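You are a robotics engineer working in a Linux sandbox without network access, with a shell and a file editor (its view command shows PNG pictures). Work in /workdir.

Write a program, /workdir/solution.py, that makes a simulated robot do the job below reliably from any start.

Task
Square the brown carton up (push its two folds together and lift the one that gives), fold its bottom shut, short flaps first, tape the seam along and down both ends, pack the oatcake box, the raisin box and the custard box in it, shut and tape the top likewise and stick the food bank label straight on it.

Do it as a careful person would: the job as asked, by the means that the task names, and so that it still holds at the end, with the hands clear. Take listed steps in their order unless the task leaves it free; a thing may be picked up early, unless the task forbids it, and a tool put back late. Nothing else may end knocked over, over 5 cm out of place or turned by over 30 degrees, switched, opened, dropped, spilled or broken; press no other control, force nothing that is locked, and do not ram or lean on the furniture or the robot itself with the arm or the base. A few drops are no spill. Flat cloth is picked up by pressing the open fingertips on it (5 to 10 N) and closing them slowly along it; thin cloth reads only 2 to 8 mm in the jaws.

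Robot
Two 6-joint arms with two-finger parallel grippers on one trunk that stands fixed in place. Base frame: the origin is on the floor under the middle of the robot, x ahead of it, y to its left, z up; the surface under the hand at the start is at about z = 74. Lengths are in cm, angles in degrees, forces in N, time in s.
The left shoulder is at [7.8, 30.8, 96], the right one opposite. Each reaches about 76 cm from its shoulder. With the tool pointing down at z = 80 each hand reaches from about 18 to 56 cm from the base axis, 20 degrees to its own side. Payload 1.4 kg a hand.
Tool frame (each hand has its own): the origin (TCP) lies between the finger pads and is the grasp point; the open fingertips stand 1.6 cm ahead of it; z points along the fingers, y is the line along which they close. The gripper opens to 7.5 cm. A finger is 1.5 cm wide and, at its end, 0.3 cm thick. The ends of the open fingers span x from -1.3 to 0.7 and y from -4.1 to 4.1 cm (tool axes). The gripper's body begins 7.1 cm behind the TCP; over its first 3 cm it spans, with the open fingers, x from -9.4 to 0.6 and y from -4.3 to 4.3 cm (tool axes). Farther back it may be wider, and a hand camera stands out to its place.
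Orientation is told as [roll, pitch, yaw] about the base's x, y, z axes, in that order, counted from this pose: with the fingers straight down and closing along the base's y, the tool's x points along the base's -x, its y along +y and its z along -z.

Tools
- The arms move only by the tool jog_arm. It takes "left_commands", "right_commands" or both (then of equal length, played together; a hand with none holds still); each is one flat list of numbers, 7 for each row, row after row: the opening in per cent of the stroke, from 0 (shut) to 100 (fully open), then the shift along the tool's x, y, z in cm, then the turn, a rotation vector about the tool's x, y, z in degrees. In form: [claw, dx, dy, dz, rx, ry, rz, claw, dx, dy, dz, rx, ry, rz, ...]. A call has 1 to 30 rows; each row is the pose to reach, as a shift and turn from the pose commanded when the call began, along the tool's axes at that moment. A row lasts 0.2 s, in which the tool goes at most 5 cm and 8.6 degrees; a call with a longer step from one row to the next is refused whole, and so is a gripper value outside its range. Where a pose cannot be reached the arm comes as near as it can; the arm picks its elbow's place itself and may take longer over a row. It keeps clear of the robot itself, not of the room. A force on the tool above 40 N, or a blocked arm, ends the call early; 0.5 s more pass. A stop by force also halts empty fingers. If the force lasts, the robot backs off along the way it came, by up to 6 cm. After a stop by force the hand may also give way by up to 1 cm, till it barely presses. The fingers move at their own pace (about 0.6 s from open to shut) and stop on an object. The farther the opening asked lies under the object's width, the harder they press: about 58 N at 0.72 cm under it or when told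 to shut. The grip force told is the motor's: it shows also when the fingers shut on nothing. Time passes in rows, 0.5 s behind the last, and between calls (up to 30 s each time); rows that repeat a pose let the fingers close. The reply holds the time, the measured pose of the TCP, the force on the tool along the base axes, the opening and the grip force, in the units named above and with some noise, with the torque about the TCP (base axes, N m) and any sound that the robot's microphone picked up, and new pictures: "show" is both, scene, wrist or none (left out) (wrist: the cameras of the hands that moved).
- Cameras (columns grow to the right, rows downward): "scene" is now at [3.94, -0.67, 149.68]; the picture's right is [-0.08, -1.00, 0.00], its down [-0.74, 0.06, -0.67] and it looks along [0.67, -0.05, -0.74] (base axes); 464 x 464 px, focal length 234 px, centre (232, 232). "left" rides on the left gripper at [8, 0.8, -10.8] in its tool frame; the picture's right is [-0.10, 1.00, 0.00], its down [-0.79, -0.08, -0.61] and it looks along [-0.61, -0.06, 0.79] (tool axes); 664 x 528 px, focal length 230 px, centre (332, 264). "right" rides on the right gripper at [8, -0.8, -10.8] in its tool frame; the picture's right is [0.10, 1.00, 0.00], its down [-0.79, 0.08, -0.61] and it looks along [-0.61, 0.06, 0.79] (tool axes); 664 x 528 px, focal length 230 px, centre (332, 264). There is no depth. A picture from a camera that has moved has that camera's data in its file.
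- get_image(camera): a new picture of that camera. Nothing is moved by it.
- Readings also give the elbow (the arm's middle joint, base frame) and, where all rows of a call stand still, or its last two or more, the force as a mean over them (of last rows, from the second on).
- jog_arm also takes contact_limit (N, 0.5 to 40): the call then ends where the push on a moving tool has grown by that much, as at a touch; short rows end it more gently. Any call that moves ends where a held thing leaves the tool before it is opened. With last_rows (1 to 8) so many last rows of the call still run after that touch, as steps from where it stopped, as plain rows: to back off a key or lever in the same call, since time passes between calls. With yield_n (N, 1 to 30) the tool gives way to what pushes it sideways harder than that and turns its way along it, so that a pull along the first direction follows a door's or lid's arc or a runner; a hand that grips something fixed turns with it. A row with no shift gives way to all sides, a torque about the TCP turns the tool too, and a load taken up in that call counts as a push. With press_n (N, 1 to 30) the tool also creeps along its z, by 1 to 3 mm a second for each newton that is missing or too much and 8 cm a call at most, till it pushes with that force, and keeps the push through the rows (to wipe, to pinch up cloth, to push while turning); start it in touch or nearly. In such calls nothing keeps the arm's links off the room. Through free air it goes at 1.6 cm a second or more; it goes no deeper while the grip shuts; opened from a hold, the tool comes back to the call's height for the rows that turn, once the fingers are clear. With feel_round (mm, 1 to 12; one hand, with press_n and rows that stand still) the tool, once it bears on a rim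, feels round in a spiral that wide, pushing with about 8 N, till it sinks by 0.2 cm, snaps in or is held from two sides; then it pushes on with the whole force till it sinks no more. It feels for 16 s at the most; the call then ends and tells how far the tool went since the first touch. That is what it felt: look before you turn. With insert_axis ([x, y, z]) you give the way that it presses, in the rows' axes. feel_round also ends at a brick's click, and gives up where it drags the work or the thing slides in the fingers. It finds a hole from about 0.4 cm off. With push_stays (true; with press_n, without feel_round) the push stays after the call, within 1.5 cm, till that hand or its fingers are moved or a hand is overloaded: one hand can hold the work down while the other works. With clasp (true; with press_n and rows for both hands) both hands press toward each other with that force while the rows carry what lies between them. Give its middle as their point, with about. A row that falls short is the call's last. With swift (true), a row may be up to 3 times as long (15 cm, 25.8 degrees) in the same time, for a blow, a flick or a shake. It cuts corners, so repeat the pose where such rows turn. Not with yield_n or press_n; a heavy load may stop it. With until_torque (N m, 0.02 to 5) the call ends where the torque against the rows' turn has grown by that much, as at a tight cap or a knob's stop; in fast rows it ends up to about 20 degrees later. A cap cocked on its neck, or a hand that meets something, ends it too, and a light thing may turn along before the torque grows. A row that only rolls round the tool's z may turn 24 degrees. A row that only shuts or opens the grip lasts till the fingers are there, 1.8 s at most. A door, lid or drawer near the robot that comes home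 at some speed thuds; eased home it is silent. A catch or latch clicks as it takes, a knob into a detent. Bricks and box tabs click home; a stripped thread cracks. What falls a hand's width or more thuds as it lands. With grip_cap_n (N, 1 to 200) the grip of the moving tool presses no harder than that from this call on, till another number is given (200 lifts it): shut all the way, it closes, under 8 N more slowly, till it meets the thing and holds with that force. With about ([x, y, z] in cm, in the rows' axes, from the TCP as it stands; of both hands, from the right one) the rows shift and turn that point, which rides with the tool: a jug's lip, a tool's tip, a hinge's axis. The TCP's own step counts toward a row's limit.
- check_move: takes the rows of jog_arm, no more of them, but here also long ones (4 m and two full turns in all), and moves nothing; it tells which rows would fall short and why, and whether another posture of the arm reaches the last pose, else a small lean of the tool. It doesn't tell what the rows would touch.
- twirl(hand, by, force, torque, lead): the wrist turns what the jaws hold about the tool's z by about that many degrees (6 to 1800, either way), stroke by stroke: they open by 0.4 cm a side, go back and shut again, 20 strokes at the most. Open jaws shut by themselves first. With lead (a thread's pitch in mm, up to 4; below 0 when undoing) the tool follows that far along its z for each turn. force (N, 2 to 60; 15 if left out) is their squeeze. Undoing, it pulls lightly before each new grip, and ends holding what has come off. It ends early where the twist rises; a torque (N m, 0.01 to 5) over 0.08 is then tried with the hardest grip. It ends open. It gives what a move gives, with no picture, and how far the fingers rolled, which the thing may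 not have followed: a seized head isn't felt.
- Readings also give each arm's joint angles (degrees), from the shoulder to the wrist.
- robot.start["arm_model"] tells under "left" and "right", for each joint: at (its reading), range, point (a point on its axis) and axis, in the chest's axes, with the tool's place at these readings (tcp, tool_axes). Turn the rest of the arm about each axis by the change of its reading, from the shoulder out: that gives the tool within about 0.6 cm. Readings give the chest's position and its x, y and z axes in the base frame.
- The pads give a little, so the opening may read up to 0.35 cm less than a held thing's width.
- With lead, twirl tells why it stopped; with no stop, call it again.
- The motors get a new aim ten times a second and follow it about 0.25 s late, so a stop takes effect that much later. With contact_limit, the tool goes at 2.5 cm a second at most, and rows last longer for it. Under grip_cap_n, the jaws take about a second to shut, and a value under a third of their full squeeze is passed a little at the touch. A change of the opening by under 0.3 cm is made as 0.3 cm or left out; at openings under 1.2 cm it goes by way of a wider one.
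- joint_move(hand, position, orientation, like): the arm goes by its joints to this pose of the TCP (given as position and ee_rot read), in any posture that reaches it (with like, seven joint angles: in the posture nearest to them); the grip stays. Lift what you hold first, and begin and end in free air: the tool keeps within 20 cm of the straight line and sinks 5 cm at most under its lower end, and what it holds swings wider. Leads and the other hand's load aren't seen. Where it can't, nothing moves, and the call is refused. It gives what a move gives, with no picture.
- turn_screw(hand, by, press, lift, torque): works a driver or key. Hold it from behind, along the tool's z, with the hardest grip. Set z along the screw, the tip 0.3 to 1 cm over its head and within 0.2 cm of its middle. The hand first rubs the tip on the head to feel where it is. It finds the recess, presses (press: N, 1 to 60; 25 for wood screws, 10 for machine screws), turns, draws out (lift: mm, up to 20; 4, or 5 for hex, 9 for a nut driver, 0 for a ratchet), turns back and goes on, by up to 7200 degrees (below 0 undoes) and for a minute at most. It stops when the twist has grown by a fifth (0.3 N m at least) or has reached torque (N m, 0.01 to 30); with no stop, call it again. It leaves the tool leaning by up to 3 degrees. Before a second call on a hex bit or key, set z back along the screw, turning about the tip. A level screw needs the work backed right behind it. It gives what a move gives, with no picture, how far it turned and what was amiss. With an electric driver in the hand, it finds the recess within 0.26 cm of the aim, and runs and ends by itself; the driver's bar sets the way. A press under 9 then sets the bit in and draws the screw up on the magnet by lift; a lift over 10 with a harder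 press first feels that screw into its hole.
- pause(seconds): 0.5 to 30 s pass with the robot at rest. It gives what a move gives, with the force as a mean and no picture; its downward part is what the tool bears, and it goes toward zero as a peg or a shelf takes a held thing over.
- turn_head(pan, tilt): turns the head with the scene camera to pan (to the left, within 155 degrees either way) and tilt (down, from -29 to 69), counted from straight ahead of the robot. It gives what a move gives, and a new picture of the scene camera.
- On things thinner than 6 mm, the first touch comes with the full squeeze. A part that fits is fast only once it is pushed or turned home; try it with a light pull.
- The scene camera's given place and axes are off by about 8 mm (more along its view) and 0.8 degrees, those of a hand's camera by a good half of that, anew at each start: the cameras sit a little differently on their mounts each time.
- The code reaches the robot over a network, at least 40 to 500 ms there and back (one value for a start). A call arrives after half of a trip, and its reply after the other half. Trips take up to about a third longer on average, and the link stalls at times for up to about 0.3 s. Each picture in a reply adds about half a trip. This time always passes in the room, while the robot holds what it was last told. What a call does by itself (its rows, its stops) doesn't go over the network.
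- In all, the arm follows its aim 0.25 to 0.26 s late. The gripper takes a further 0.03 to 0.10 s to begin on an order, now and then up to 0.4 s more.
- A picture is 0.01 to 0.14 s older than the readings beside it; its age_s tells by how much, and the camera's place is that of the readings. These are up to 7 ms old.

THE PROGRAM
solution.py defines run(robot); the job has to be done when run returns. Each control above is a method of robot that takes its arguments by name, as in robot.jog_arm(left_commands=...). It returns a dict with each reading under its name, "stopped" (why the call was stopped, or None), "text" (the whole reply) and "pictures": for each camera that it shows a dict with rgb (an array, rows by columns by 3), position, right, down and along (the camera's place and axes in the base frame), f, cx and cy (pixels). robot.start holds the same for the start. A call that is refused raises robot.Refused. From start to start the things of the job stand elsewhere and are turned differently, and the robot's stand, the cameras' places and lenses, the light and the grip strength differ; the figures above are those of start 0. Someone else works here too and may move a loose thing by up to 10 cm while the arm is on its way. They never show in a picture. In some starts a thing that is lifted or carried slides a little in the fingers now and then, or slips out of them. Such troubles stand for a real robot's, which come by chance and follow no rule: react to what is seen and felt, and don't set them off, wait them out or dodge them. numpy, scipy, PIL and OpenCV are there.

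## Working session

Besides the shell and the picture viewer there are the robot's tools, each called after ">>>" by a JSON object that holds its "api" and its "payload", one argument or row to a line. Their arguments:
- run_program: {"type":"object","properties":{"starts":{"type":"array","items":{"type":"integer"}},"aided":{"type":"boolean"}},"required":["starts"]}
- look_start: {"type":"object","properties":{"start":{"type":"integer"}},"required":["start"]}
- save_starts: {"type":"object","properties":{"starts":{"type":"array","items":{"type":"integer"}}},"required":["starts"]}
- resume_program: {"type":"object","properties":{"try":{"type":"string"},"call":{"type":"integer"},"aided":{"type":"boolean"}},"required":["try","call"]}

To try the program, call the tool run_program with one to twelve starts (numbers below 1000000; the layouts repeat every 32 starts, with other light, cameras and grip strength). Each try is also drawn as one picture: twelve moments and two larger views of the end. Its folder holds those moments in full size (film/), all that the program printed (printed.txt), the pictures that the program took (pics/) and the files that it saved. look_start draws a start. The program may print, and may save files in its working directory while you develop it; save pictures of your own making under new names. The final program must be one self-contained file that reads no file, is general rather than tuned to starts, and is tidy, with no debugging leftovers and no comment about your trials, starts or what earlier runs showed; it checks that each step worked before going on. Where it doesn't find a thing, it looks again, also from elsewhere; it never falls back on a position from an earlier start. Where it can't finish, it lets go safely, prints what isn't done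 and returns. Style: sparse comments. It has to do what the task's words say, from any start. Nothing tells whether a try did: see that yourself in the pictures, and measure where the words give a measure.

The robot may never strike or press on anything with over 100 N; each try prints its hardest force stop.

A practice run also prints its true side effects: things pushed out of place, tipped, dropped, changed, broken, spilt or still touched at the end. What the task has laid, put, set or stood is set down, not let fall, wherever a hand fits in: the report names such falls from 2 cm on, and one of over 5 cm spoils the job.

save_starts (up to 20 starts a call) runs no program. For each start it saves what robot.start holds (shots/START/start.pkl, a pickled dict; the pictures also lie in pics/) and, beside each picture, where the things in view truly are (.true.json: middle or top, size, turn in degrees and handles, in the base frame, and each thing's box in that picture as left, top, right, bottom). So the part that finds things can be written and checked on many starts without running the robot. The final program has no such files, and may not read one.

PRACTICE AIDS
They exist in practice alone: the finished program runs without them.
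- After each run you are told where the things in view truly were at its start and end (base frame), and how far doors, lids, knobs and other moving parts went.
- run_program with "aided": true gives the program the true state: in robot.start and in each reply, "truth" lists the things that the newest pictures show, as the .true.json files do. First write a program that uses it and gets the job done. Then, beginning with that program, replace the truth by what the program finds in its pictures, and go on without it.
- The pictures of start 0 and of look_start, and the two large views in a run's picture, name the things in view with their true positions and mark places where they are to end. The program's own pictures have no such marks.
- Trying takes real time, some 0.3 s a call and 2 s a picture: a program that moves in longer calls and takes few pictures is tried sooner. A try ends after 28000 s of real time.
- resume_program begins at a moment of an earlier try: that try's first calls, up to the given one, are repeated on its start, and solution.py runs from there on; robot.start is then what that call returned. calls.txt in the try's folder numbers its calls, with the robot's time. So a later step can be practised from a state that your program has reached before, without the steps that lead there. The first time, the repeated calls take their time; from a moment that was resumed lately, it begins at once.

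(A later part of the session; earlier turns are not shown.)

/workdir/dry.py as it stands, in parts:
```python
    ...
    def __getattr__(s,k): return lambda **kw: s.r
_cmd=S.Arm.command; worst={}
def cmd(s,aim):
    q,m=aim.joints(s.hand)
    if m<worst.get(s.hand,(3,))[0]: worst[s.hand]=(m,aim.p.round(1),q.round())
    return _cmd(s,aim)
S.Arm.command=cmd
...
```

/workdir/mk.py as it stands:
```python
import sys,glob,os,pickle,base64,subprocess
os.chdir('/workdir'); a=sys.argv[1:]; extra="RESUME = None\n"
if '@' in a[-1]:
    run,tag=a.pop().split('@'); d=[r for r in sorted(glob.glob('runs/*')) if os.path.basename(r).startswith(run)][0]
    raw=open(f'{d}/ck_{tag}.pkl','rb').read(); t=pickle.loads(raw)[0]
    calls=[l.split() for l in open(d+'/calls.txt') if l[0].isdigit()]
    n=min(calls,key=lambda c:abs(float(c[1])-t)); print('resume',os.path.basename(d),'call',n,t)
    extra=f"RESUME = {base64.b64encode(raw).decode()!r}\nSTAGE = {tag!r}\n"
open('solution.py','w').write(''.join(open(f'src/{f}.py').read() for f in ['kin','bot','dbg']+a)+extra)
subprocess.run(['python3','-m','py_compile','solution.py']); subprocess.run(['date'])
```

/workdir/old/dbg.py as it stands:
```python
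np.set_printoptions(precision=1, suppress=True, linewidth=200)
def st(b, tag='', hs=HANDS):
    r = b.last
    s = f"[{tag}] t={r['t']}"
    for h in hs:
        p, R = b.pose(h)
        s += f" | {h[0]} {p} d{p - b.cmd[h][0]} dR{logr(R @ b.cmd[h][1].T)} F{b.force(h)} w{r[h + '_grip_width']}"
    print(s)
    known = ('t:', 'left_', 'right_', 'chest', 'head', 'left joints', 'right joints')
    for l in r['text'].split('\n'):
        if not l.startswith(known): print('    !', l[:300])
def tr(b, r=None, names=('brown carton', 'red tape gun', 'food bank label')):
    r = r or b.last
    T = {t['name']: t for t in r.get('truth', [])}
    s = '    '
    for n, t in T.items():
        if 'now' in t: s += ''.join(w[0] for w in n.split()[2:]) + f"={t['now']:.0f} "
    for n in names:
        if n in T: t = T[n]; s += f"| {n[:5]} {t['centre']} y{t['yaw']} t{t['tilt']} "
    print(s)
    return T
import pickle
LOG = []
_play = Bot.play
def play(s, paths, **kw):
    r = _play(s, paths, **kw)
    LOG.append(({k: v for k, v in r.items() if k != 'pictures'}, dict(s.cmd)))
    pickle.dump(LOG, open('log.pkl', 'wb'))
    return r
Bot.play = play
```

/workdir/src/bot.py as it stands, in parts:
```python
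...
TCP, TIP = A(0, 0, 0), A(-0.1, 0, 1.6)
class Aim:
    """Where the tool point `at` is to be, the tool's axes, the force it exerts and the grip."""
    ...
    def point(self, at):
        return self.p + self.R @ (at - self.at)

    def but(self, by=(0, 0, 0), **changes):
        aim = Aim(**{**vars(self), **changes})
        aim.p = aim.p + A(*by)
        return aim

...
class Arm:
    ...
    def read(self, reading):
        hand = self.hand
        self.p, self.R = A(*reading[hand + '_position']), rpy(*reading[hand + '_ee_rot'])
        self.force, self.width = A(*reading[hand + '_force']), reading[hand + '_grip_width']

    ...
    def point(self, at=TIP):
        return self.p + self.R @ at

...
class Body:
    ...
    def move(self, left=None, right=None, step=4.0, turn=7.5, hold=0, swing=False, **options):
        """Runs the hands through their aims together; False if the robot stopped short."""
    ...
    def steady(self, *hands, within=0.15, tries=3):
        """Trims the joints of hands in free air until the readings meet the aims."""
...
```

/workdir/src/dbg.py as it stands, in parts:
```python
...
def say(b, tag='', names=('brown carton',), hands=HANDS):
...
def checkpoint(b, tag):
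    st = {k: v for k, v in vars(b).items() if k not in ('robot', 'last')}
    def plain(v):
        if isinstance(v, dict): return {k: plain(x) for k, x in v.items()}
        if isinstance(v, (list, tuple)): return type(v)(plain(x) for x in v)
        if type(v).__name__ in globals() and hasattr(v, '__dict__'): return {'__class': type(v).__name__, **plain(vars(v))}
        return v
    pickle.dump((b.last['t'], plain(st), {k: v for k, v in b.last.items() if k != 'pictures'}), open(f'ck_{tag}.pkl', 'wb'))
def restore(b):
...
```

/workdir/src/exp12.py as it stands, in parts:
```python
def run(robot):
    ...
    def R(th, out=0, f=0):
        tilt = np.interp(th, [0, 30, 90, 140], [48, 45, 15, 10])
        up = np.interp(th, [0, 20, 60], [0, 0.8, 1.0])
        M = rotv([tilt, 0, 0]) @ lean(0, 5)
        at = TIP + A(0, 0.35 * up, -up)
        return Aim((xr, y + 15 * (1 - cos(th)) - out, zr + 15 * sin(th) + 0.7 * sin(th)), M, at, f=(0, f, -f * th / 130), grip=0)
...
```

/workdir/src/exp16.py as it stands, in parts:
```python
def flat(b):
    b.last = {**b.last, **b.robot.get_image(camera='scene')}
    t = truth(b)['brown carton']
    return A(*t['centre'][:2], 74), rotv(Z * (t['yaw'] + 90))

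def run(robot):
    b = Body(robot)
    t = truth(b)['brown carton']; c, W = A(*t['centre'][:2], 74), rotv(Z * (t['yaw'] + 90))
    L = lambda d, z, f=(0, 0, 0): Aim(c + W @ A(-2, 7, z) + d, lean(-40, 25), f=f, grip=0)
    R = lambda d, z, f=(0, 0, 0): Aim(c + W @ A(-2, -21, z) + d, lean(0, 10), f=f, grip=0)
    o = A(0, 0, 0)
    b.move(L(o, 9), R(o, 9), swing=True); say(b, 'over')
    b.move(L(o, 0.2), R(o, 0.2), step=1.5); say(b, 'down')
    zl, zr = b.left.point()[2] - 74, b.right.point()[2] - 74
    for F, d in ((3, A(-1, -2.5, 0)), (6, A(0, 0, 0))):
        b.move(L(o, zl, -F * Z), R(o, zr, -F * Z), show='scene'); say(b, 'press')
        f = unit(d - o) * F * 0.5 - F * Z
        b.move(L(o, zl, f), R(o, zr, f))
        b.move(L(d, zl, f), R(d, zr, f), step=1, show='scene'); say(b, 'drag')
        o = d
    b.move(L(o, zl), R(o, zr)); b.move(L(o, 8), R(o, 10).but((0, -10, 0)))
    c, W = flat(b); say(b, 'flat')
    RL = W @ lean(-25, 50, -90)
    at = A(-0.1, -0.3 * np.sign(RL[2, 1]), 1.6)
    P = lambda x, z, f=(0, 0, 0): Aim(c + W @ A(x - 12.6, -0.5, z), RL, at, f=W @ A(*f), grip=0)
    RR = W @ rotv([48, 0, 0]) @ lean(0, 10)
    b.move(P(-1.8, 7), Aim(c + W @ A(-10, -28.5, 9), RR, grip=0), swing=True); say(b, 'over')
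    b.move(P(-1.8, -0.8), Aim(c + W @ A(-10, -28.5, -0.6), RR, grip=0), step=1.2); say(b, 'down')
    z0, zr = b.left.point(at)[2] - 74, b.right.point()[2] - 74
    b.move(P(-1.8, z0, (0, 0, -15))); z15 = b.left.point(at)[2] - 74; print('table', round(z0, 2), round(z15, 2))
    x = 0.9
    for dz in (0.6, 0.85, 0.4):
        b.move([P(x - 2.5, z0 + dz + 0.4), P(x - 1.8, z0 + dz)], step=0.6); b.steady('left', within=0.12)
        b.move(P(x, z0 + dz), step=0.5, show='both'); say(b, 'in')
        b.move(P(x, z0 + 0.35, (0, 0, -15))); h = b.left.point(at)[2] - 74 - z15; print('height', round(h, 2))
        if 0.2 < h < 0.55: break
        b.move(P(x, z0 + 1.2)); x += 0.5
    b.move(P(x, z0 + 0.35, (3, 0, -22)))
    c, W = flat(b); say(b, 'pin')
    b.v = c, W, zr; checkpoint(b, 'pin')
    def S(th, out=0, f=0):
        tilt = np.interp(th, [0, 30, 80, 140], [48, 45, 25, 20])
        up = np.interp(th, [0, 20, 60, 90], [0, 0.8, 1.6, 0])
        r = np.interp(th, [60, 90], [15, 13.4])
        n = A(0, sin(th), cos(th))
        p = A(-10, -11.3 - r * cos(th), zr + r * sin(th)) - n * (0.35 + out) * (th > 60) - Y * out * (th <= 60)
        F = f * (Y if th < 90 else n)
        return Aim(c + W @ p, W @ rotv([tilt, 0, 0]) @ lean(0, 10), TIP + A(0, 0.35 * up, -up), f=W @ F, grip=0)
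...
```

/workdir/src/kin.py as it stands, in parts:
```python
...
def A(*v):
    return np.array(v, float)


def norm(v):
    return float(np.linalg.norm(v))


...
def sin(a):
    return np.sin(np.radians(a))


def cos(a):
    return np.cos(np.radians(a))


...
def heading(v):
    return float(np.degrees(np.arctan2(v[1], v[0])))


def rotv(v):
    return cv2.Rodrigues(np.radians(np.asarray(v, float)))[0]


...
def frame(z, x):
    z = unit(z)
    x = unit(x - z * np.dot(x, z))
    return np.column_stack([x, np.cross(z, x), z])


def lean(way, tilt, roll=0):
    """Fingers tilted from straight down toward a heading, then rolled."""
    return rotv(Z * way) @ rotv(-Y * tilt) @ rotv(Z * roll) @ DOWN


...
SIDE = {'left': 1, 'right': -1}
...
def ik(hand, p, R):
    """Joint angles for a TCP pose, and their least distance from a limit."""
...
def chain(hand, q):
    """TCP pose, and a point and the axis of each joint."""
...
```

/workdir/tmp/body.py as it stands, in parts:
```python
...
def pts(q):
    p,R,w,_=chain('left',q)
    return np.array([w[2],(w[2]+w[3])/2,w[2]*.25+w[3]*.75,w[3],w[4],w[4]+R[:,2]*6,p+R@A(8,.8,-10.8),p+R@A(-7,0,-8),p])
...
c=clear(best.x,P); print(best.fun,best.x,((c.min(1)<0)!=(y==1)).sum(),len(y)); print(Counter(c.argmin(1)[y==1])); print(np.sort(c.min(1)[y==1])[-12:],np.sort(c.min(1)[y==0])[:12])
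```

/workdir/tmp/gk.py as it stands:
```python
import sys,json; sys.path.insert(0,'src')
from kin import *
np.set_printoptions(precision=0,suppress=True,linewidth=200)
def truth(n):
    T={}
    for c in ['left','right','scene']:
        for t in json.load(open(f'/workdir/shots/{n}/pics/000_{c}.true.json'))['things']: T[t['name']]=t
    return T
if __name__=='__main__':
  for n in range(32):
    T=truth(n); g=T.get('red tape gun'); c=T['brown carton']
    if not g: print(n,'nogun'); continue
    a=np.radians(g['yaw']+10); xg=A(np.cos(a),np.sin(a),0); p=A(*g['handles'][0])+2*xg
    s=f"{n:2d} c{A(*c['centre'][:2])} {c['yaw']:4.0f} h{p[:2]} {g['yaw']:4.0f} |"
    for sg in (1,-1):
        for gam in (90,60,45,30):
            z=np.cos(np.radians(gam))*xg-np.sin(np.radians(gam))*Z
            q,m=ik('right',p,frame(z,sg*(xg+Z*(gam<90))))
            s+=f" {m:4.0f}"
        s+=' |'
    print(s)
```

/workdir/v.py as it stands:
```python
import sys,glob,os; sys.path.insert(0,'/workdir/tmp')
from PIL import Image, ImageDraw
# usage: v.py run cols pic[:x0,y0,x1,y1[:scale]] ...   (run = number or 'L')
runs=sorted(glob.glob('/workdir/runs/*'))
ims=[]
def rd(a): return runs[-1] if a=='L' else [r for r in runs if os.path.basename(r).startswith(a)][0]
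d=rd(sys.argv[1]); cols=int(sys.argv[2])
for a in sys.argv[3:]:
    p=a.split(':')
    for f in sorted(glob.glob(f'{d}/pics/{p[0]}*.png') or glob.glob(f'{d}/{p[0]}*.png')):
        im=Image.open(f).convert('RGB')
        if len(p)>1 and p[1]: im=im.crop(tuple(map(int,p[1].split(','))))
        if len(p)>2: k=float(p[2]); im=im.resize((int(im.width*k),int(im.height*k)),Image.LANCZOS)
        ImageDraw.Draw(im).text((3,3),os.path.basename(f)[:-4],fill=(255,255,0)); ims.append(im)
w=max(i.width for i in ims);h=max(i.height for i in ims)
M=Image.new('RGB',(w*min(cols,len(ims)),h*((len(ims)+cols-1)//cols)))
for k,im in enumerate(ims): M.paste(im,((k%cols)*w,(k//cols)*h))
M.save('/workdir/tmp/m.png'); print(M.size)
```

```bash
cd /workdir && cat > tmp/lay2.py <<'E'
import sys; sys.path.insert(0,'tmp')
from gk import *
np.set_printoptions(precision=0)
def rect(c,yaw,L,W):
    u=A(cos(yaw),sin(yaw)); v=A(-u[1],u[0]); c=A(*c[:2])
    return np.array([c+u*L/2*a+v*W/2*b for a,b in((1,1),(1,-1),(-1,-1),(-1,1))])
for n in range(32):
    T=truth(n); l=T.get('food bank label'); c=T.get('brown carton'); g=T.get('red tape gun')
    s=f"{n:2d} c{A(*c['centre'][:2])} {c['yaw']:4.0f}" if c else f'{n:2d} ?'
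    if l: r=rect(l['centre'],l['yaw'],7.6,11.4); s+=f" label{A(*l['centre'][:2])} {l['yaw']:4.0f} front {r[:,0].min():.1f} y {r[:,1].min():.0f}..{r[:,1].max():.0f}"
    if g: s+=f" gun h{A(*g['handles'][0][:2])} {g['yaw']:3.0f}"
    s+=' '+' '.join(f"{A(*T[k]['centre'][:2],T[k]['yaw'])}" for k in('oatcake box','raisin box','custard box') if k in T)
    print(s)
E
python3 tmp/lay2.py
```

```text
 0 c[ 48. -18.]  -92 label[76. -3.]  -64 front 69.4 y -9..3 [40. 10. 91.] [54. 11. 98.] [ 52.  -1. 171.]
 1 c[ 52. -22.]  -90 label[ 74. -10.]  -90 front 68.3 y -14..-6 [ 40.   3. 114.] [ 51.   0. -94.] [ 62.  -1. -52.]
 2 c[ 37. -12.]  -90 label[59.  0.]  -90 front 53.3 y -4..4 gun h[ 34. -53.]  10 [ 26.   6. -99.] [37.  6. 72.] [  48.   11. -106.]
 3 c[47. -8.]  -90 label[69.  5.]  -90 front 63.3 y 1..9 gun h[ 44. -48.]  10 [34. 17. 64.] [48. 17. 84.] [  59.   16. -134.]
 4 c[ 41. -18.]  -84 label[ 70. -11.]  -64 front 63.4 y -17..-5 [  40.   10. -120.] [51.  5. 99.] [ 63.   7. -34.]
 5 c[47. -7.]  -93 label[61. 10.] -124 front 54.2 y 4..17 [ 38.  20. -72.] [ 48.  13. -81.] [  51.   29. -107.]
 6 c[47. -2.]  -90 label[69. 10.]  -90 front 63.3 y 6..14 gun h[ 44. -43.]  10 [ 35.  26. -80.] [46. 18.  4.] [54. 30. -5.]
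 7 c[44. -7.]  -69 label[72. 13.]  -94 front 65.8 y 9..17 [ 40.  14. -96.] [ 50.  12. -80.] [ 57.  26. -90.]
 8 c[38. -4.]  -60 label[61.  8.]  -76 front 54.5 y 3..13 gun h[ 34. -41.]  11 [ 31.  27. -86.] [  40.   18. -109.] [ 52.  27. 120.]
 9 c[ 46. -17.]  -54 label[67.  3.]  -73 front 60.1 y -2..9 gun h[ 45. -57.]  24 [ 30.  14. -58.] [ 45.  18. -12.] [53.  5. 50.]
10 c[41. -7.]  -90 label[64.  5.]  -90 front 58.3 y 1..9 gun h[ 40. -48.]  10 [32. 23. 75.] [ 49.  12. -51.] [63. 17.  4.]
11 c[ 46. -15.]  -91 label[70.  0.] -110 front 63.8 y -6..6 [  36.   20. -100.] [49.  7. 25.] [ 48.  21. -47.]
12 c[ 42. -18.]  -90 label[64. -5.]  -90 front 58.3 y -9..-1 gun h[ 40. -58.]  10 [ 31.   6. -97.] [ 39.   7. -88.] [  49.    8. -112.]
13 c[ 42. -18.]  -90 label[64. -5.]  -90 front 58.3 y -9..-1 gun h[ 40. -58.]  10 [  29.   12. -104.] [ 41.   5. -94.] [52.  9. 53.]
14 c[ 42. -18.]  -90 label[64. -5.]  -90 front 58.3 y -9..-1 gun h[ 40. -58.]  10 [ 30.  14. -99.] [29.  2. -4.] [ 58.   8. 157.]
15 c[49. -5.]  -80 label[77. 13.] -120 front 69.9 y 7..19 [42. 23. 94.] [  56.   14. -126.] [  60.   26. -169.]
16 ? label[70. -2.]  -93 front 64.5 y -6..3 [ 44.  20. -78.] [  47.    8. -179.] [ 62.  21. 148.]
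17 c[ 33. -13.]  -89 label[54. -8.]  -88 front 48.6 y -12..-4 [  26.    7. -102.] [ 38.   6. -94.] [ 54.  11. 171.]
18 c[ 39. -16.]  -97 label[60.  6.]  -56 front 52.7 y 0..13 gun h[ 34. -59.]  25 [27. 14. 83.] [ 38.   6. -98.] [ 47.   7. -91.]
19 c[36. -8.]  -59 label[68.  7.]  -65 front 61.1 y 1..12 gun h[ 40. -51.]  30 [ 30.  16. -30.] [ 42.  22. -84.] [ 54.  17. -84.]
20 c[45. -2.]  -70 label[63.  5.]  -59 front 56.5 y -1..11 gun h[ 40. -42.]  -8 [ 32.  18. -85.] [ 48.  26. -84.] [63. 21.  7.]
21 c[45. -4.]  -64 label[71. 16.] -119 front 64.4 y 10..22 gun h[ 44. -48.]  14 [40. 24. 80.] [  50.   17. -104.] [ 59.  22. -95.]
22 c[ 48. -13.]  -80 label[60.  8.]  -98 front 54.1 y 3..12 gun h[ 40. -52.]   3 [ 31.   8. -90.] [ 40.  11. -74.] [ 50.  16. 100.]
23 c[ 42. -16.]  -97 label[68. -3.]  -98 front 61.7 y -7..2 [ 31.  14. -79.] [42. 14. 64.] [  54.    6. -113.]
24 c[ 45. -11.]  -92 label[65.  6.]  -73 front 58.2 y 1..11 gun h[ 41. -54.]  20 [ 40.  21. 104.] [ 52.  24. -35.] [50. 10. 95.]
25 c[34. -6.]  -88 label[57.  0.]  -92 front 51.5 y -4..4 gun h[ 34. -47.]  25 [ 25.  31. -91.] [ 32.  17. 126.] [  49.   24. -117.]
26 c[ 53. -19.]  -93 label[ 71. -15.]  -88 front 65.6 y -19..-11 [  40.   10. -100.] [50.  4. 97.] [ 62.  11. 155.]
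27 c[44. -4.]  -91 label[69. 10.]  -90 front 63.3 y 6..14 gun h[ 44. -43.]  10 [ 36.  20. -87.] [47. 26. 72.] [58. 18.  4.]
28 c[ 38. -12.]  -71 label[67.  8.] -102 front 60.4 y 3..13 [ 29.  20. -75.] [40. 16. 70.] [ 53.  12. -89.]
29 c[45. -2.]  -99 label[66. 21.] -111 front 59.7 y 15..26 gun h[ 38. -48.]  28 [31. 19. 97.] [ 42.  18. -70.] [ 53.  26. 123.]
30 c[ 52. -12.]  -90 label[74.  0.]  -90 front 68.3 y -4..4 [  40.   19. -124.] [  53.    8. -132.] [68. 13. 50.]
31 c[ 48. -24.]  -79 label[ 70. -15.]  -87 front 64.2 y -19..-11 [ 45.  -2. -84.] [58. 14. 69.] [ 56.  -3. 168.]
```

```bash
cd /workdir && cat >> src/kin.py <<'E'


# ---------------------------------------------------------------- arm shape

PLATE = A(16, 87)
FINGER = np.array([[-0.3, 0.1, 1.0, 0.6], [-0.6, 0.3, -0.6, 0.9], [-0.6, 0.6, -2.6, 1.2], [-2.6, 0.6, -2.6, 1.1],
                   [-1, 1, -5, 1.7], [-4.2, 1, -5, 1.7]])
PALM = np.array([[x, y, -7.4, 1.6] for x in (-0.9, -4.4, -7.9) for y in (-2.8, 0, 2.8)]
                + [[-4.4, 0, -11.5, 3], [-4.4, 0, -16.5, 3.2], [1.5, 0, -12.2, 0.9], [5, 0, -12, 0.9], [8.5, 0, -11.6, 1.9]])


def balls(hand, q, width=0):
    """The hand and forearm as spheres (x, y, z, radius); the fingers come first."""
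    p, R, joints, axes = chain(hand, q)
    finger = FINGER + [0, width / 2, 0, 0]
    tool = np.vstack([finger, finger * [1, -1, 1, 1], PALM])
    arm = [[*(joints[4] + SIDE[hand] * axes[4] * 6.5), 3.8], [*joints[3], 3.8]]
    arm += [[*(joints[2] + (joints[3] - joints[2]) * t), 3.5] for t in (0, 0.3, 0.55, 0.8)]
    return np.vstack([np.column_stack([p + tool[:, :3] @ R.T, tool[:, 3]]), arm])


def off_plate(s):
    d = s[:, [0, 2]] - PLATE
    return (np.linalg.norm(np.maximum(d, 0), axis=1) + np.minimum(d.max(1), 0) - s[:, 3]).min()


def apart(a, b):
    return (np.linalg.norm(a[:, None, :3] - b[None, :, :3], axis=2) - a[:, None, 3] - b[None, :, 3]).min()
E
cat > tmp/pin.py <<'E'
import sys,pickle,re; sys.path.insert(0,'src')
from kin import *
np.set_printoptions(precision=1,suppress=True,linewidth=200)
exec(open('tmp/body.py').read().split("def pts(q)")[0].split("np.set_print")[1].split('\n',1)[1])
y=np.array([l for _,l in D]); c=np.array([off_plate(balls('left',q)) for q,_ in D])
print('hit',np.percentile(c[y==1],[5,50,80,90,95,100]),'free',np.percentile(c[y==0],[0,5,20,50]))
for ex in (23,25,27,30):
  for yaw in (0,-12):
    best=[]
    for t in (22,26,30,35,40,50):
      for side in range(-30,61,10):
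        for roll in (-90,90):
          for tw in (-30,-15,0,15,30):
            W=rotv(Z*yaw)
            R=W@rotv(Z*tw)@rotv(-Y*t)@rotv(-X*side)@lean(0,0,roll)
            p=A(ex,-6,74.4); q,m=ik('left',p-R@A(-.1,0,1.6),R)
            if m<4: continue
            s=balls('left',q); k=s[:,2]-s[:,3]<90; k[[0,1,6,7]]=False
            cart=(-((s[k,:3]-p)@W[:,0])-s[k,3]).min(); pl=off_plate(s); tb=(s[2:6,2]-s[2:6,3]).min()-74
            best.append((min(cart+.3,pl-1,tb),t,side,roll,tw,round(cart,1),round(pl,1),round(m)))
    best.sort(reverse=True); print(ex,yaw,[tuple(float(np.round(v,1)) for v in b) for b in best[:3]])
E
python3 tmp/pin.py
```

```text
Counter({"row N: the arm would meet the robot's body": 155, 'every row is in reach': 104, 'row N: the arm would meet the other arm': 1})
hit [-2.4 -0.6  0.6  1.1  1.4  2.5] free [-4.1 -1.3  0.3  1.9]
23 0 [(-1.6, 22.0, -10.0, -90.0, 0.0, -1.4, -0.6, 38.0), (-1.9, 22.0, 0.0, -90.0, 0.0, -0.8, -0.9, 56.0), (-2.1, 22.0, 10.0, -90.0, 0.0, -0.8, -1.1, 65.0)]
23 -12 [(-2.0, 22.0, 60.0, -90.0, 0.0, -2.3, -0.5, 18.0), (-2.0, 22.0, 10.0, -90.0, 15.0, -2.0, -1.0, 67.0), (-2.1, 22.0, 50.0, -90.0, 0.0, -1.8, -1.1, 27.0)]
25 0 [(-0.5, 22.0, 10.0, -90.0, 0.0, -0.8, 0.9, 67.0), (-0.5, 22.0, 0.0, -90.0, 0.0, -0.8, 1.1, 56.0), (-0.6, 22.0, 30.0, -90.0, 15.0, -0.5, 0.4, 48.0)]
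25 -12 [(-0.4, 22.0, 30.0, -90.0, 15.0, -0.5, 0.6, 44.0), (-0.6, 22.0, 40.0, -90.0, 15.0, -0.1, 0.4, 35.0), (-0.9, 22.0, 30.0, -90.0, 30.0, -1.2, 0.2, 49.0)]
27 0 [(0.1, 26.0, 10.0, -90.0, 0.0, -0.2, 1.8, 66.0), (0.1, 26.0, 0.0, -90.0, 0.0, -0.2, 1.6, 59.0), (0.1, 26.0, 0.0, -90.0, -15.0, -0.0, 1.1, 66.0)]
27 -12 [(0.3, 26.0, 30.0, -90.0, 15.0, 0.3, 1.3, 45.0), (0.2, 22.0, 40.0, -90.0, 15.0, -0.1, 2.0, 37.0), (0.2, 22.0, 50.0, -90.0, 15.0, -0.1, 1.8, 31.0)]
30 0 [(0.8, 30.0, 0.0, -90.0, -15.0, 0.5, 2.0, 64.0), (0.7, 30.0, 30.0, -90.0, 15.0, 0.6, 1.7, 51.0), (0.7, 30.0, 10.0, -90.0, 0.0, 0.4, 2.7, 65.0)]
30 -12 [(1.0, 22.0, 50.0, -90.0, 30.0, 0.7, 2.2, 35.0), (0.9, 30.0, 30.0, -90.0, 15.0, 0.6, 2.4, 46.0), (0.9, 30.0, 40.0, -90.0, 15.0, 0.6, 2.4, 38.0)]
```

```bash
cd /workdir && python3 - <<'E'
s=open('src/exp16.py').read()
a=s.index("    L = lambda d"); e=s.index("    RL = W @")
s=s[:a]+s[e:]
s=s.replace("RL = W @ lean(-25, 50, -90)","RL = W @ rotv(-Y * 30) @ rotv(-X * 10) @ lean(0, 0, -90)")
s=s.replace("at = A(-0.1, -0.3 * np.sign(RL[2, 1]), 1.6)","at = TIP")
s=s.replace("b.move(P(-1.8, 7), Aim(c + W @ A(-10, -28.5, 9), RR, grip=0), swing=True); say(b, 'over')","b.move(P(-1.8, 9), Aim(c + W @ A(-10, -28.5, 12), RR, grip=0), swing=True); say(b, 'over')")
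s=s.replace("x = 0.9","x = 1.0")
open('src/exp16.py','w').write(s)
d=open('dry.py').read()
d=d.replace("    return _cmd(s,aim)","    c=S.off_plate(S.balls(s.hand,q))\n    if c<worst.get('plate'+s.hand,(1,))[0]: worst['plate'+s.hand]=(c,aim.p.round(1),q.round())\n    return _cmd(s,aim)")
open('dry.py','w').write(d)
E
python3 mk.py exp16; python3 dry.py 27 | grep -E "MARGIN|UNREACH|Error"
```

```text
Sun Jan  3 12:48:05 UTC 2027
MARGIN end t 59.0
```

>>> {"api": "run_program", "payload": {
  "starts": [27],
  "aided": true
}}

```text
start 27: the program crashed; ended at 28 s after 18 calls; force stops 0; side effects: wj carton front bottom is still touched; picture: runs/039_start27/film.png
truly, at the start (base frame, cm): brown carton middle [43.8, -4.0, 74.2], turned -91.0 degrees; oatcake box middle [36.5, 20.0, 76.0], turned -87.0 degrees; brown carton inside top [39.3, -3.9, 81.8], turned -91.0 degrees; raisin box middle [46.7, 25.9, 75.8], turned 72.0 degrees; custard box middle [58.1, 17.8, 76.1], turned 4.0 degrees; food bank label middle [69.0, 10.0, 81.5], turned -90.0 degrees; brown carton front bottom flap middle [34.9, -3.8, 74.2], turned to 0.0 degrees (shut 90.0, open 0.0); brown carton left bottom flap middle [35.3, -0.3, 74.8], turned to 0.0 degrees (shut 90.0, open 0.0); brown carton back bottom flap middle [34.7, -18.8, 75.1], turned to 0.0 degrees (shut 90.0, open 0.0); brown carton left wall middle [43.8, -0.4, 74.8], turned to 2.0 degrees (shut 90.0, open 0.0); brown carton back wall middle [43.6, -18.9, 75.1], turned to 178.0 degrees (shut 90.0, open 0.0); brown carton front top flap middle [52.6, -4.1, 74.2], turned to 0.0 degrees (shut 90.0, open 0.0); brown carton left top flap middle [52.3, -0.5, 74.8], turned to 0.0 degrees (shut 90.0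, open 0.0); brown carton back top flap middle [52.5, -19.1, 75.1], turned to 0.0 degrees (shut 90.0, open 0.0); red tape gun middle [53.4, -39.6, 76.9], turned 10.0 degrees
truly, at the end (base frame, cm): oatcake box middle [36.5, 20.0, 76.0], turned -87.0 degrees; brown carton inside top [40.7, -3.7, 81.9], turned -95.0 degrees; raisin box middle [46.7, 25.9, 75.8], turned 72.0 degrees; custard box middle [58.1, 17.8, 76.1], turned 4.0 degrees; food bank label middle [69.0, 10.0, 81.5], turned -90.0 degrees; brown carton front bottom flap middle [36.3, -3.4, 74.2], turned to -0.1 degrees (shut 90.0, open 0.0); brown carton left bottom flap middle [37.0, 0.1, 74.8], turned to 0.2 degrees (shut 90.0, open 0.0); brown carton right bottom flap middle [35.2, -21.8, 74.4], turned to -0.0 degrees (shut 90.0, open 0.0); brown carton left wall middle [45.4, -0.6, 74.8], turned to 2.0 degrees (shut 90.0, open 0.0); brown carton back bottom flap middle [35.1, -18.3, 75.1], turned to 0.0 degrees (shut 90.0, open 0.0); brown carton right wall middle [43.6, -22.5, 74.4], turned to 2.0 degrees (shut 90.0, open 0.0); brown carton back wall middle [43.9, -19.0, 75.1], turned to 178.0 degrees (shut 90.0, open 0.0); brown carton left top flap middle [53.9, -1.3, 74.8], turned to 0.0 degrees (shut 90.0, open 0.0); brown carton front top flap middle [54.0, -4.8, 74.2], turned to 0.0 degrees (shut 90.0, open 0.0); red tape gun middle [53.4, -39.4, 76.9], turned 15.0 degrees; brown carton back top flap middle [52.8, -19.8, 75.1], turned to 0.0 degrees (shut 90.0, open 0.0)
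truly, parts that move: brown carton front bottom flap turns from 90 (shut) to 0 (open) degrees: 0 at the start, -0.1 to 0 on the way, -0.1 at the end; brown carton left bottom flap turns from 90 (shut) to 0 (open) degrees: 0 at the start, 0 to 0.2 on the way, 0.2 at the end; brown carton back bottom flap turns from 90 (shut) to 0 (open) degrees: 0 at the start, 0 to 0 on the way, 0 at the end; brown carton left wall turns from 90 (shut) to 0 (open) degrees: 2 at the start, 2 to 2 on the way, 2 at the end; brown carton back wall turns from 90 (shut) to 0 (open) degrees: 178 at the start, 178 to 178 on the way, 178 at the end; brown carton front top flap turns from 90 (shut) to 0 (open) degrees: 0 at the start, 0 to 0 on the way, 0 at the end; brown carton left top flap turns from 90 (shut) to 0 (open) degrees: 0 at the start, 0 to 0 on the way, 0 at the end; brown carton back top flap turns from 90 (shut) to 0 (open) degrees: 0 at the start, 0 to 0 on the way, 0 at the end
[over] t4 L[29.3 -4.2 83. ] e[-0.1 0. -0. ] F[-1 4 2] R[ 33.4 -32.2 86.1] e[0.1 0.1 0.1] F[2 1 2] bw=178 lw=2 |brown [43.8, -4.0, 74.2] y-91 t0
[down] t6 L[29.3 -4.2 74.4] e[-0.1 0.1 1.2] F[-3 4 9] R[ 33.6 -32.4 73.9] e[ 0.3 -0.1 0.5] F[-1 1 3] bw=178 lw=2 |brown [43.8, -4.0, 74.2] y-91 t0
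table 0.43 0.26
[in] t14 L[32.1 -4.3 75.2] e[-0.1 0.  0.1] F[-2 2 2] R[ 33.6 -32.4 73.9] e[ 0.3 -0.1 0.5] F[0 1 3] bw=178 lw=2
height 0.18
[in] t24 L[32.7 -4.4 75.3] e[-0. -0.1 -0. ] F[-2 6 2] R[ 33.6 -32.4 73.9] e[ 0.3 -0.1 0.5] F[-2 2 4] bw=178 lw=2
height 0.22
Traceback (most recent call last):
  File "solution.py", line 359, in run
    c, W = flat(b); say(b, 'pin')
           ~~~~^^^
  File "solution.py", line 337, in flat
    t = truth(b)['brown carton']
        ~~~~~~~~^^^^^^^^^^^^^^^^
KeyError: 'brown carton'
```

```bash
cd /workdir && ls runs/039*/pics | grep png; python3 v.py L 2 '0*_left:232,250,432,400:3.2'
```

```text
000_left.png
000_right.png
000_scene.png
010_left.png
010_scene.png
018_left.png
018_scene.png
021_scene.png
(1280, 960)
```

View /workdir/tmp/m.png

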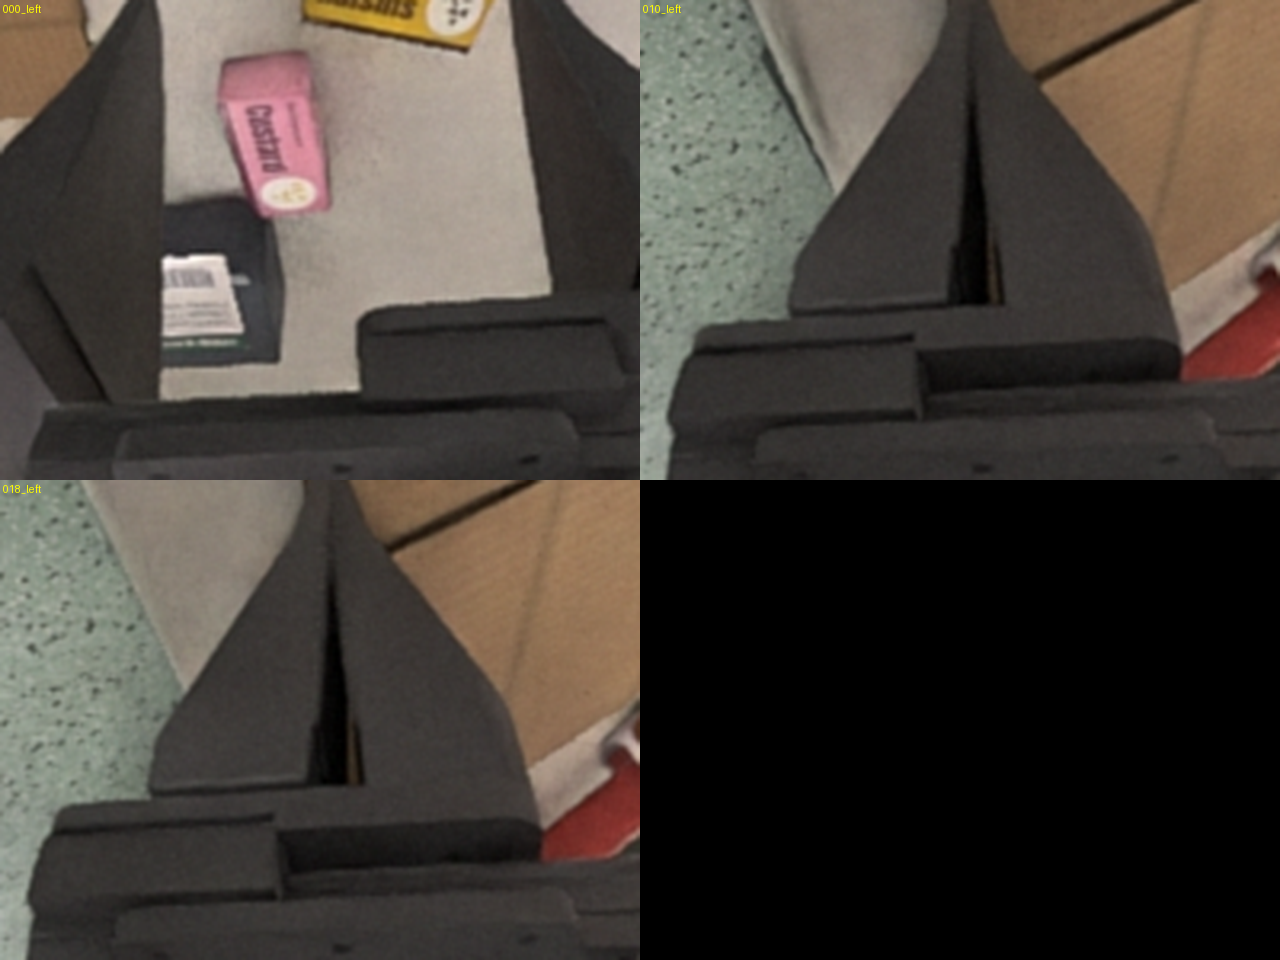

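```bash
cd /workdir && cat >> src/dbg.py <<'E'
def peek(b, cams=('scene', 'left', 'right')):
    """True carton frame: columns along the length (to the left wall), to the back wall, to the bottom; and its middle."""
    T = {}
    for cam in cams:
        T.update({t['name']: t for t in b.robot.get_image(camera=cam).get('truth', b.last.get('truth', []))})
        b.last = {**b.last, 'truth': list(T.values())}
        piv = {k[13:]: A(*t['pivot']) for k, t in T.items() if 'flap' in k}
        pairs = lambda s: [piv[f'{w} bottom flap'] - piv[f'{w} top flap'] for w in s if f'{w} bottom flap' in piv and f'{w} top flap' in piv]
        if 'front bottom flap' in piv and 'back bottom flap' in piv or 'left bottom flap' in piv and 'right bottom flap' in piv: break
    return T
E
python3 - <<'E'
s=open('/workdir/src/exp16.py').read()
a=s.index("def flat"); e=s.index("def run")
s='''def flat(b):
    t = peek(b)['brown carton front bottom flap']
    W = rotv(Z * (heading(t['axis']) - 90))
    return A(*t['pivot'][:2], 74) + W @ X * 5.1, W

'''+s[e:]
s=s.replace("0.2 < h < 0.55","0.12 < h < 0.55").replace("A(x - 12.6, -0.5, z)","A(x - 12.6, -1.5, z)").replace("lean(0, 10)","lean(0, 22)").replace("show='both'); say(b, 'in')",'); say(b, "in")')
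open('/workdir/src/exp16.py','w').write(s)
E
python3 mk.py exp16; python3 dry.py 27 | grep -E "MARGIN|UNREACH|Error"
```

```text
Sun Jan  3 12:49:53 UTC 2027
MARGIN end t 36.5
```

>>> {"api": "run_program", "payload": {
  "starts": [27],
  "aided": true
}}

```text
start 27: the program ran to its end; ended at 42 s after 18 calls; force stops 1, the hardest at 49 N; side effects: none; picture: runs/040_start27/film.png
truly, at the start (base frame, cm): brown carton middle [43.8, -4.0, 74.2], turned -91.0 degrees; oatcake box middle [36.5, 20.0, 76.0], turned -87.0 degrees; brown carton inside top [39.3, -3.9, 81.8], turned -91.0 degrees; raisin box middle [46.7, 25.9, 75.8], turned 72.0 degrees; custard box middle [58.1, 17.8, 76.1], turned 4.0 degrees; food bank label middle [69.0, 10.0, 81.5], turned -90.0 degrees; brown carton front bottom flap middle [34.9, -3.8, 74.2], turned to 0.0 degrees (shut 90.0, open 0.0); brown carton left bottom flap middle [35.3, -0.3, 74.8], turned to 0.0 degrees (shut 90.0, open 0.0); brown carton back bottom flap middle [34.7, -18.8, 75.1], turned to 0.0 degrees (shut 90.0, open 0.0); brown carton left wall middle [43.8, -0.4, 74.8], turned to 2.0 degrees (shut 90.0, open 0.0); brown carton back wall middle [43.6, -18.9, 75.1], turned to 178.0 degrees (shut 90.0, open 0.0); brown carton front top flap middle [52.6, -4.1, 74.2], turned to 0.0 degrees (shut 90.0, open 0.0); brown carton left top flap middle [52.3, -0.5, 74.8], turned to 0.0 degrees (shut 90.0, open 0.0); brown carton back top flap middle [52.5, -19.1, 75.1], turned to 0.0 degrees (shut 90.0, open 0.0); red tape gun middle [53.4, -39.6, 76.9], turned 10.0 degrees
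truly, at the end (base frame, cm): brown carton middle [46.8, 0.9, 74.2], turned -98.0 degrees; oatcake box middle [36.5, 20.1, 76.0], turned -87.0 degrees; brown carton inside top [42.4, 1.6, 81.8], turned -98.0 degrees; raisin box middle [46.7, 25.9, 75.8], turned 72.0 degrees; custard box middle [58.1, 17.8, 76.1], turned 4.0 degrees; food bank label middle [69.0, 10.0, 81.5], turned -90.0 degrees; brown carton front bottom flap middle [38.1, 2.2, 74.2], turned to -0.0 degrees (shut 90.0, open 0.0); brown carton right bottom flap middle [36.1, -13.5, 80.1], turned to 1.4 degrees (shut 90.0, open 0.0); brown carton back bottom flap middle [36.7, -7.1, 86.3], turned to -1.3 degrees (shut 90.0, open 0.0); brown carton left bottom flap middle [39.4, 8.4, 80.2], turned to 1.5 degrees (shut 90.0, open 0.0); brown carton right wall middle [44.5, -14.8, 80.1], turned to 50.9 degrees (shut 90.0, open 0.0); brown carton back wall middle [45.5, -8.4, 86.2], turned to 129.1 degrees (shut 90.0, open 0.0); brown carton left wall middle [47.8, 7.3, 80.3], turned to 50.9 degrees (shut 90.0, open 0.0); brown carton back top flap middle [54.3, -9.7, 86.2], turned to 0.0 degrees (shut 90.0, open 0.0); brown carton front top flap middle [55.6, -0.4, 74.2], turned to 0.3 degrees (shut 90.0, open 0.0); brown carton left top flap middle [56.2, 6.0, 80.3], turned to 0.0 degrees (shut 90.0, open 0.0)
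truly, parts that move: brown carton front bottom flap turns from 90 (shut) to 0 (open) degrees: 0 at the start, -0.1 to 0 on the way, -0 at the end; brown carton left bottom flap turns from 90 (shut) to 0 (open) degrees: 0 at the start, 0 to 1.8 on the way, 1.5 at the end; brown carton back bottom flap turns from 90 (shut) to 0 (open) degrees: 0 at the start, -1.3 to 0 on the way, -1.3 at the end; brown carton left wall turns from 90 (shut) to 0 (open) degrees: 2 at the start, 2 to 111.8 on the way, 50.9 at the end; brown carton back wall turns from 90 (shut) to 0 (open) degrees: 178 at the start, 68.2 to 178 on the way, 129.1 at the end; brown carton front top flap turns from 90 (shut) to 0 (open) degrees: 0 at the start, 0 to 0.3 on the way, 0.3 at the end; brown carton left top flap turns from 90 (shut) to 0 (open) degrees: 0 at the start, 0 to 0 on the way, 0 at the end; brown carton back top flap turns from 90 (shut) to 0 (open) degrees: 0 at the start, 0 to 0 on the way, 0 at the end
[over] t4 L[29.2 -5.3 82.9] e[-0.1 -0. -0.1] F[ 0 -1 2] R[ 33.3 -32.2 85.9] e[ 0.  0.1 -0.1] F[3 0 1] bw=178 lw=2 |brown [43.8, -4.0, 74.2] y-91 t0
[down] t6 L[29.3 -5.2 74.5] e[-0.1 -0.  1.3] F[-3 3 9] R[ 33.3 -32.3 73.8] e[ 0. -0.  0.4] F[-2 1 5] bw=178 lw=2 |brown [43.8, -4.0, 74.2] y-91 t0
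table 0.45 0.27
[in] t13 L[32. -5.3 75.3] e[-0.2 0.  0.2] F[-2 2 2] R[ 33.4 -32.3 73.8] e[ 0.1 -0.  0.4] F[-3 2 4] bw=178 lw=2 |brown [44.5, -4.1, 74.2] y-93 t0
height 0.19
[pin] t17 L[31.6 -5.1 74.3] e[-0.6 0.2 -0.5] F[-3 0 23] R[ 33.4 -32.4 73.8] e[ 0.1 -0.1 0.4] F[-2 2 3] bw=178 lw=2 |brown [44.5, -4.1, 74.2] y-93 t0
[touch] t19 L[31.6 -5.1 74.3] e[-0.6 0.2 -0.5] F[-4 0 23] R[ 33.2 -29.2 73.8] e[-0.1 -0.3 -0.3] F[ 1 -6 -3] bw=178 lw=2 |brown [44.5, -4.1, 74.2] y-93 t0
[60] t23 L[31.6 -5. 74.3] e[-0.6 0.3 -0.5] F[-4 -2 22] R[ 33.2 -21.2 87. ] e[-0.5 1.1 0.2] F[ 3 -4 -4] bbf=-1 bw=119 lw=61 rbf=6 |brown [44.6, -4.0, 74.2] y-93 t0
[90] t26 L[31.6 -5. 74.3] e[-0.6 0.3 -0.5] F[-4 -2 22] R[ 33.8 -14.4 87.3] e[-0.2 0.8 0.1] F[-2 -4 -2] bbf=-1 bw=90 lw=90 rbf=6 |brown [44.6, -4.0, 74.2] y-93 t0
   ! the left forearm leant on something, up to 20 N
[120] t28 L[31.6 -5. 74.3] e[-0.6 0.3 -0.5] F[-8 1 30] R[33.6 -9.4 86. ] e[-0.8 -1.  0.4] F[ -3 -20 11] bbf=-1 bw=68 lw=112 rbf=6 rw=112 |brown [44.6, -4.0, 74.2] y-93 t0
   ! right hand out of reach, approached as far as the arm can: row 3 (row 3: the arm would meet the other arm; short by 0.6 cm and 0.0 degrees)
   ! the left forearm leant on something, up to 34 N
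   ! hardest press of base, trunk or arm so far: 34 N
   ! stopped in row 3 (left hand): the force on the tool passed its limit at 49 N (the readings are from after the stop) (forearm on the other arm); the commanded pose is now the measured one
[140] t29 L[31.1 -4.6 76.2] e[0. 0. 0.] F[-2 1 0] R[ 31.7 -10.3 86.8] e[0. 0. 0.] F[ 0 -2 0] bbf=-1 bw=96 lbf=2 lw=84 rbf=2 |brown [46.0, 0.3, 74.2] y-101 t0
   ! the left forearm leant on something, up to 25 N
   ! hardest press of base, trunk or arm so far: 34 N
[off] t41 L[30.9 -4.2 75.9] e[-0.1 0.4 -0.2] F[-2 3 4] R[ 34.2 -20.3 87.3] e[0.5 0.6 0. ] F[2 1 1] bbf=-1 bw=129 lbf=2 lw=51 rbf=1 |brown [46.8, 0.9, 74.2] y-98 t0
   ! hardest press of base, trunk or arm so far: 34 N
[off] t42 L[28.9 -2.3 77.9] e[-0.1 0.3 -0.7] F[ 2 -2 -2] R[ 34.2 -20.3 87.3] e[0.5 0.6 0. ] F[2 1 0] bbf=-1 bw=129 lbf=2 lw=51 rbf=1 |brown [46.8, 0.9, 74.2] y-98 t0
```

```bash
cd /workdir && python3 - <<'E'
d=open('dry.py').read()
d=d.replace("    return _cmd(s,aim)","""    LAST[s.hand]=S.balls(s.hand,q,(aim.grip or 0)*.075)
    if len(LAST)==2:
        c=S.apart(*LAST.values())
        if c<worst.get('apart',(2.5,))[0]: worst['apart']=(c,aim.p.round(1),q.round())
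    return _cmd(s,aim)""").replace("worst={}","worst={}; LAST={}")
open('dry.py','w').write(d)
E
python3 dry.py 27 | grep -E "MARGIN|UNREACH|Error"
python3 - <<'E'
s=open('/workdir/src/exp16.py').read()
a=s.index("    RL = W @"); e=s.index("    def S(")
s=s[:s.index("    t = truth(b)['brown carton']; c")]+"    restore(b); c, W, zr = b.v\n"+s[e:]
s=s.replace("p = A(-10, -11.3","p = A(np.interp(th, [45, 100], [-10, 1]), -11.3").replace("W @ rotv([tilt, 0, 0]) @ lean(0, 22)","W @ rotv([tilt, 0, 0]) @ lean(0, np.interp(th, [30, 100], [22, 5]))")
s+='''    flip(b)

def flip(b):
    T = peek(b); t = T['brown carton front bottom flap']; th = T['brown carton left wall']['now']
    yaw = heading(t['axis']) - 90; W = rotv(Z * yaw)
    c = A(*t['pivot'][:2], 74.2) + W @ A(5.1, -7.5 * cos(th), 7.5)
    def hand(h, c, beta, yaw, out=0, f=0):
        a, s = 32, SIDE[h]
        W = rotv(Z * yaw); n = -s * Y; d = A(sin(beta), 0, cos(beta))
        R = W @ frame(n * cos(a) + d * sin(a), s * (d * cos(a) - n * sin(a)))
        return Aim(c - W @ n * (11.5 + out), R, f=W @ n * f + Z * (f > 0) * 0.65, grip=100)
    both = lambda *a, **k: (hand('left', *a, **k), hand('right', *a, **k))
    c = c + Z * 0.6
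    b.move(b.left.aim.but((-1, 14, 10)), b.right.aim.but((0, -6, 5)))
    b.move(*both(c + Z * 9, 120, yaw, 6), swing=True); say(b, 'over')
    b.move(*both(c, 107, yaw, 3)); b.steady('left', 'right'); say(b, 'near')
    b.move(*both(c, 107, yaw, -0.8), step=1); say(b, 'touch')
    w, F = (norm(b.left.point() - b.right.point())) / 2 - 11.5, 4.5
    b.move(*both(c, 107, yaw, w, F), show='scene'); say(b, 'clasp')
    c2 = A(39, -4, 90)
    b.move(*both(c + A(-1, 0, 2.5), 107, yaw, w, F), step=1, show='scene'); say(b, 'lift')
    for k in range(1, 5):
        t = min(1, k / 2)
        b.move(*both((c + A(-1, 0, 2.5)) * (1 - t) + c2 * t, 107 + k * 90 / 4, yaw * (1 - t), w, F), step=1, turn=3, show='scene'); say(b, k)
    b.move(*both(c2 - Z * 3.5, 197, 0, w, F), step=1, show='scene'); say(b, 'down')
    b.move(*both(c2 - Z * 3.5, 197, 0, w, 0), step=1)
    b.move(*both(c2 - Z * 3.5, 190, 0, 5, 0), step=1, show='scene'); say(b, 'off')
    checkpoint(b, 'stand')
'''
open('/workdir/src/exp19.py','w').write(s)
E
python3 mk.py exp19 040@pin; python3 dry.py 27 | grep -E "MARGIN|UNREACH|Error"
```

```text
MARGIN apart -1.1 [33.8 -8.8 85.1] [ 30.   4. 132.  13.  84.  37.] t 27.1
MARGIN apart -2.1 [33.8 -6.9 83.7] [ 34.   8. 131.  11.  86.  39.] t 29.0
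MARGIN apart -2.1 [33.8 -6.8 83.7] [ 34.   9. 131.  11.  87.  39.] t 30.5
MARGIN end t 36.5
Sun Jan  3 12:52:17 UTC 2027
resume 040_start27 call ['9', '16.7', 's', 'jog_arm'] 16.7
UNREACHABLE left [44.9  2.9 82.3] [ 26.  50. 142. -92.  55. -82.] -3.9
MARGIN left -3.9 [44.9  2.9 82.3] [ 26.  50. 142. -92.  55. -82.] t 39.8
UNREACHABLE left [44.9  2.9 82.3] [ 26.  50. 142. -92.  55. -82.] -3.9
MARGIN left -3.9 [44.9  2.9 82.3] [ 26.  50. 142. -92.  55. -82.] t 41.3
UNREACHABLE left [44.9  2.9 82.3] [ 26.  50. 142. -92.  55. -82.] -3.9
MARGIN left -3.9 [44.9  2.9 82.3] [ 26.  50. 142. -92.  55. -82.] t 42.2
UNREACHABLE left [44.9  2.9 82.3] [ 26.  50. 142. -92.  55. -82.] -3.9
MARGIN left -3.9 [44.9  2.9 82.3] [ 26.  50. 142. -92.  55. -82.] t 43.1
UNREACHABLE left [44.8 -0.9 82.3] [ 33.  51. 138. -89.  61. -80.] -1.1
MARGIN left -3.3 [44.9  2.  82.3] [ 28.  51. 141. -91.  57. -81.] t 44.0
UNREACHABLE left [44.7 -1.  82.3] [ 33.  51. 138. -89.  61. -80.] -1.0
MARGIN left -1.0 [44.7 -0.9 82.3] [ 33.  51. 138. -89.  61. -80.] t 45.5
MARGIN left -0.1 [44.4 -1.  83.1] [ 33.  49. 140. -88.  62. -80.] t 46.6
MARGIN end t 61.6
```

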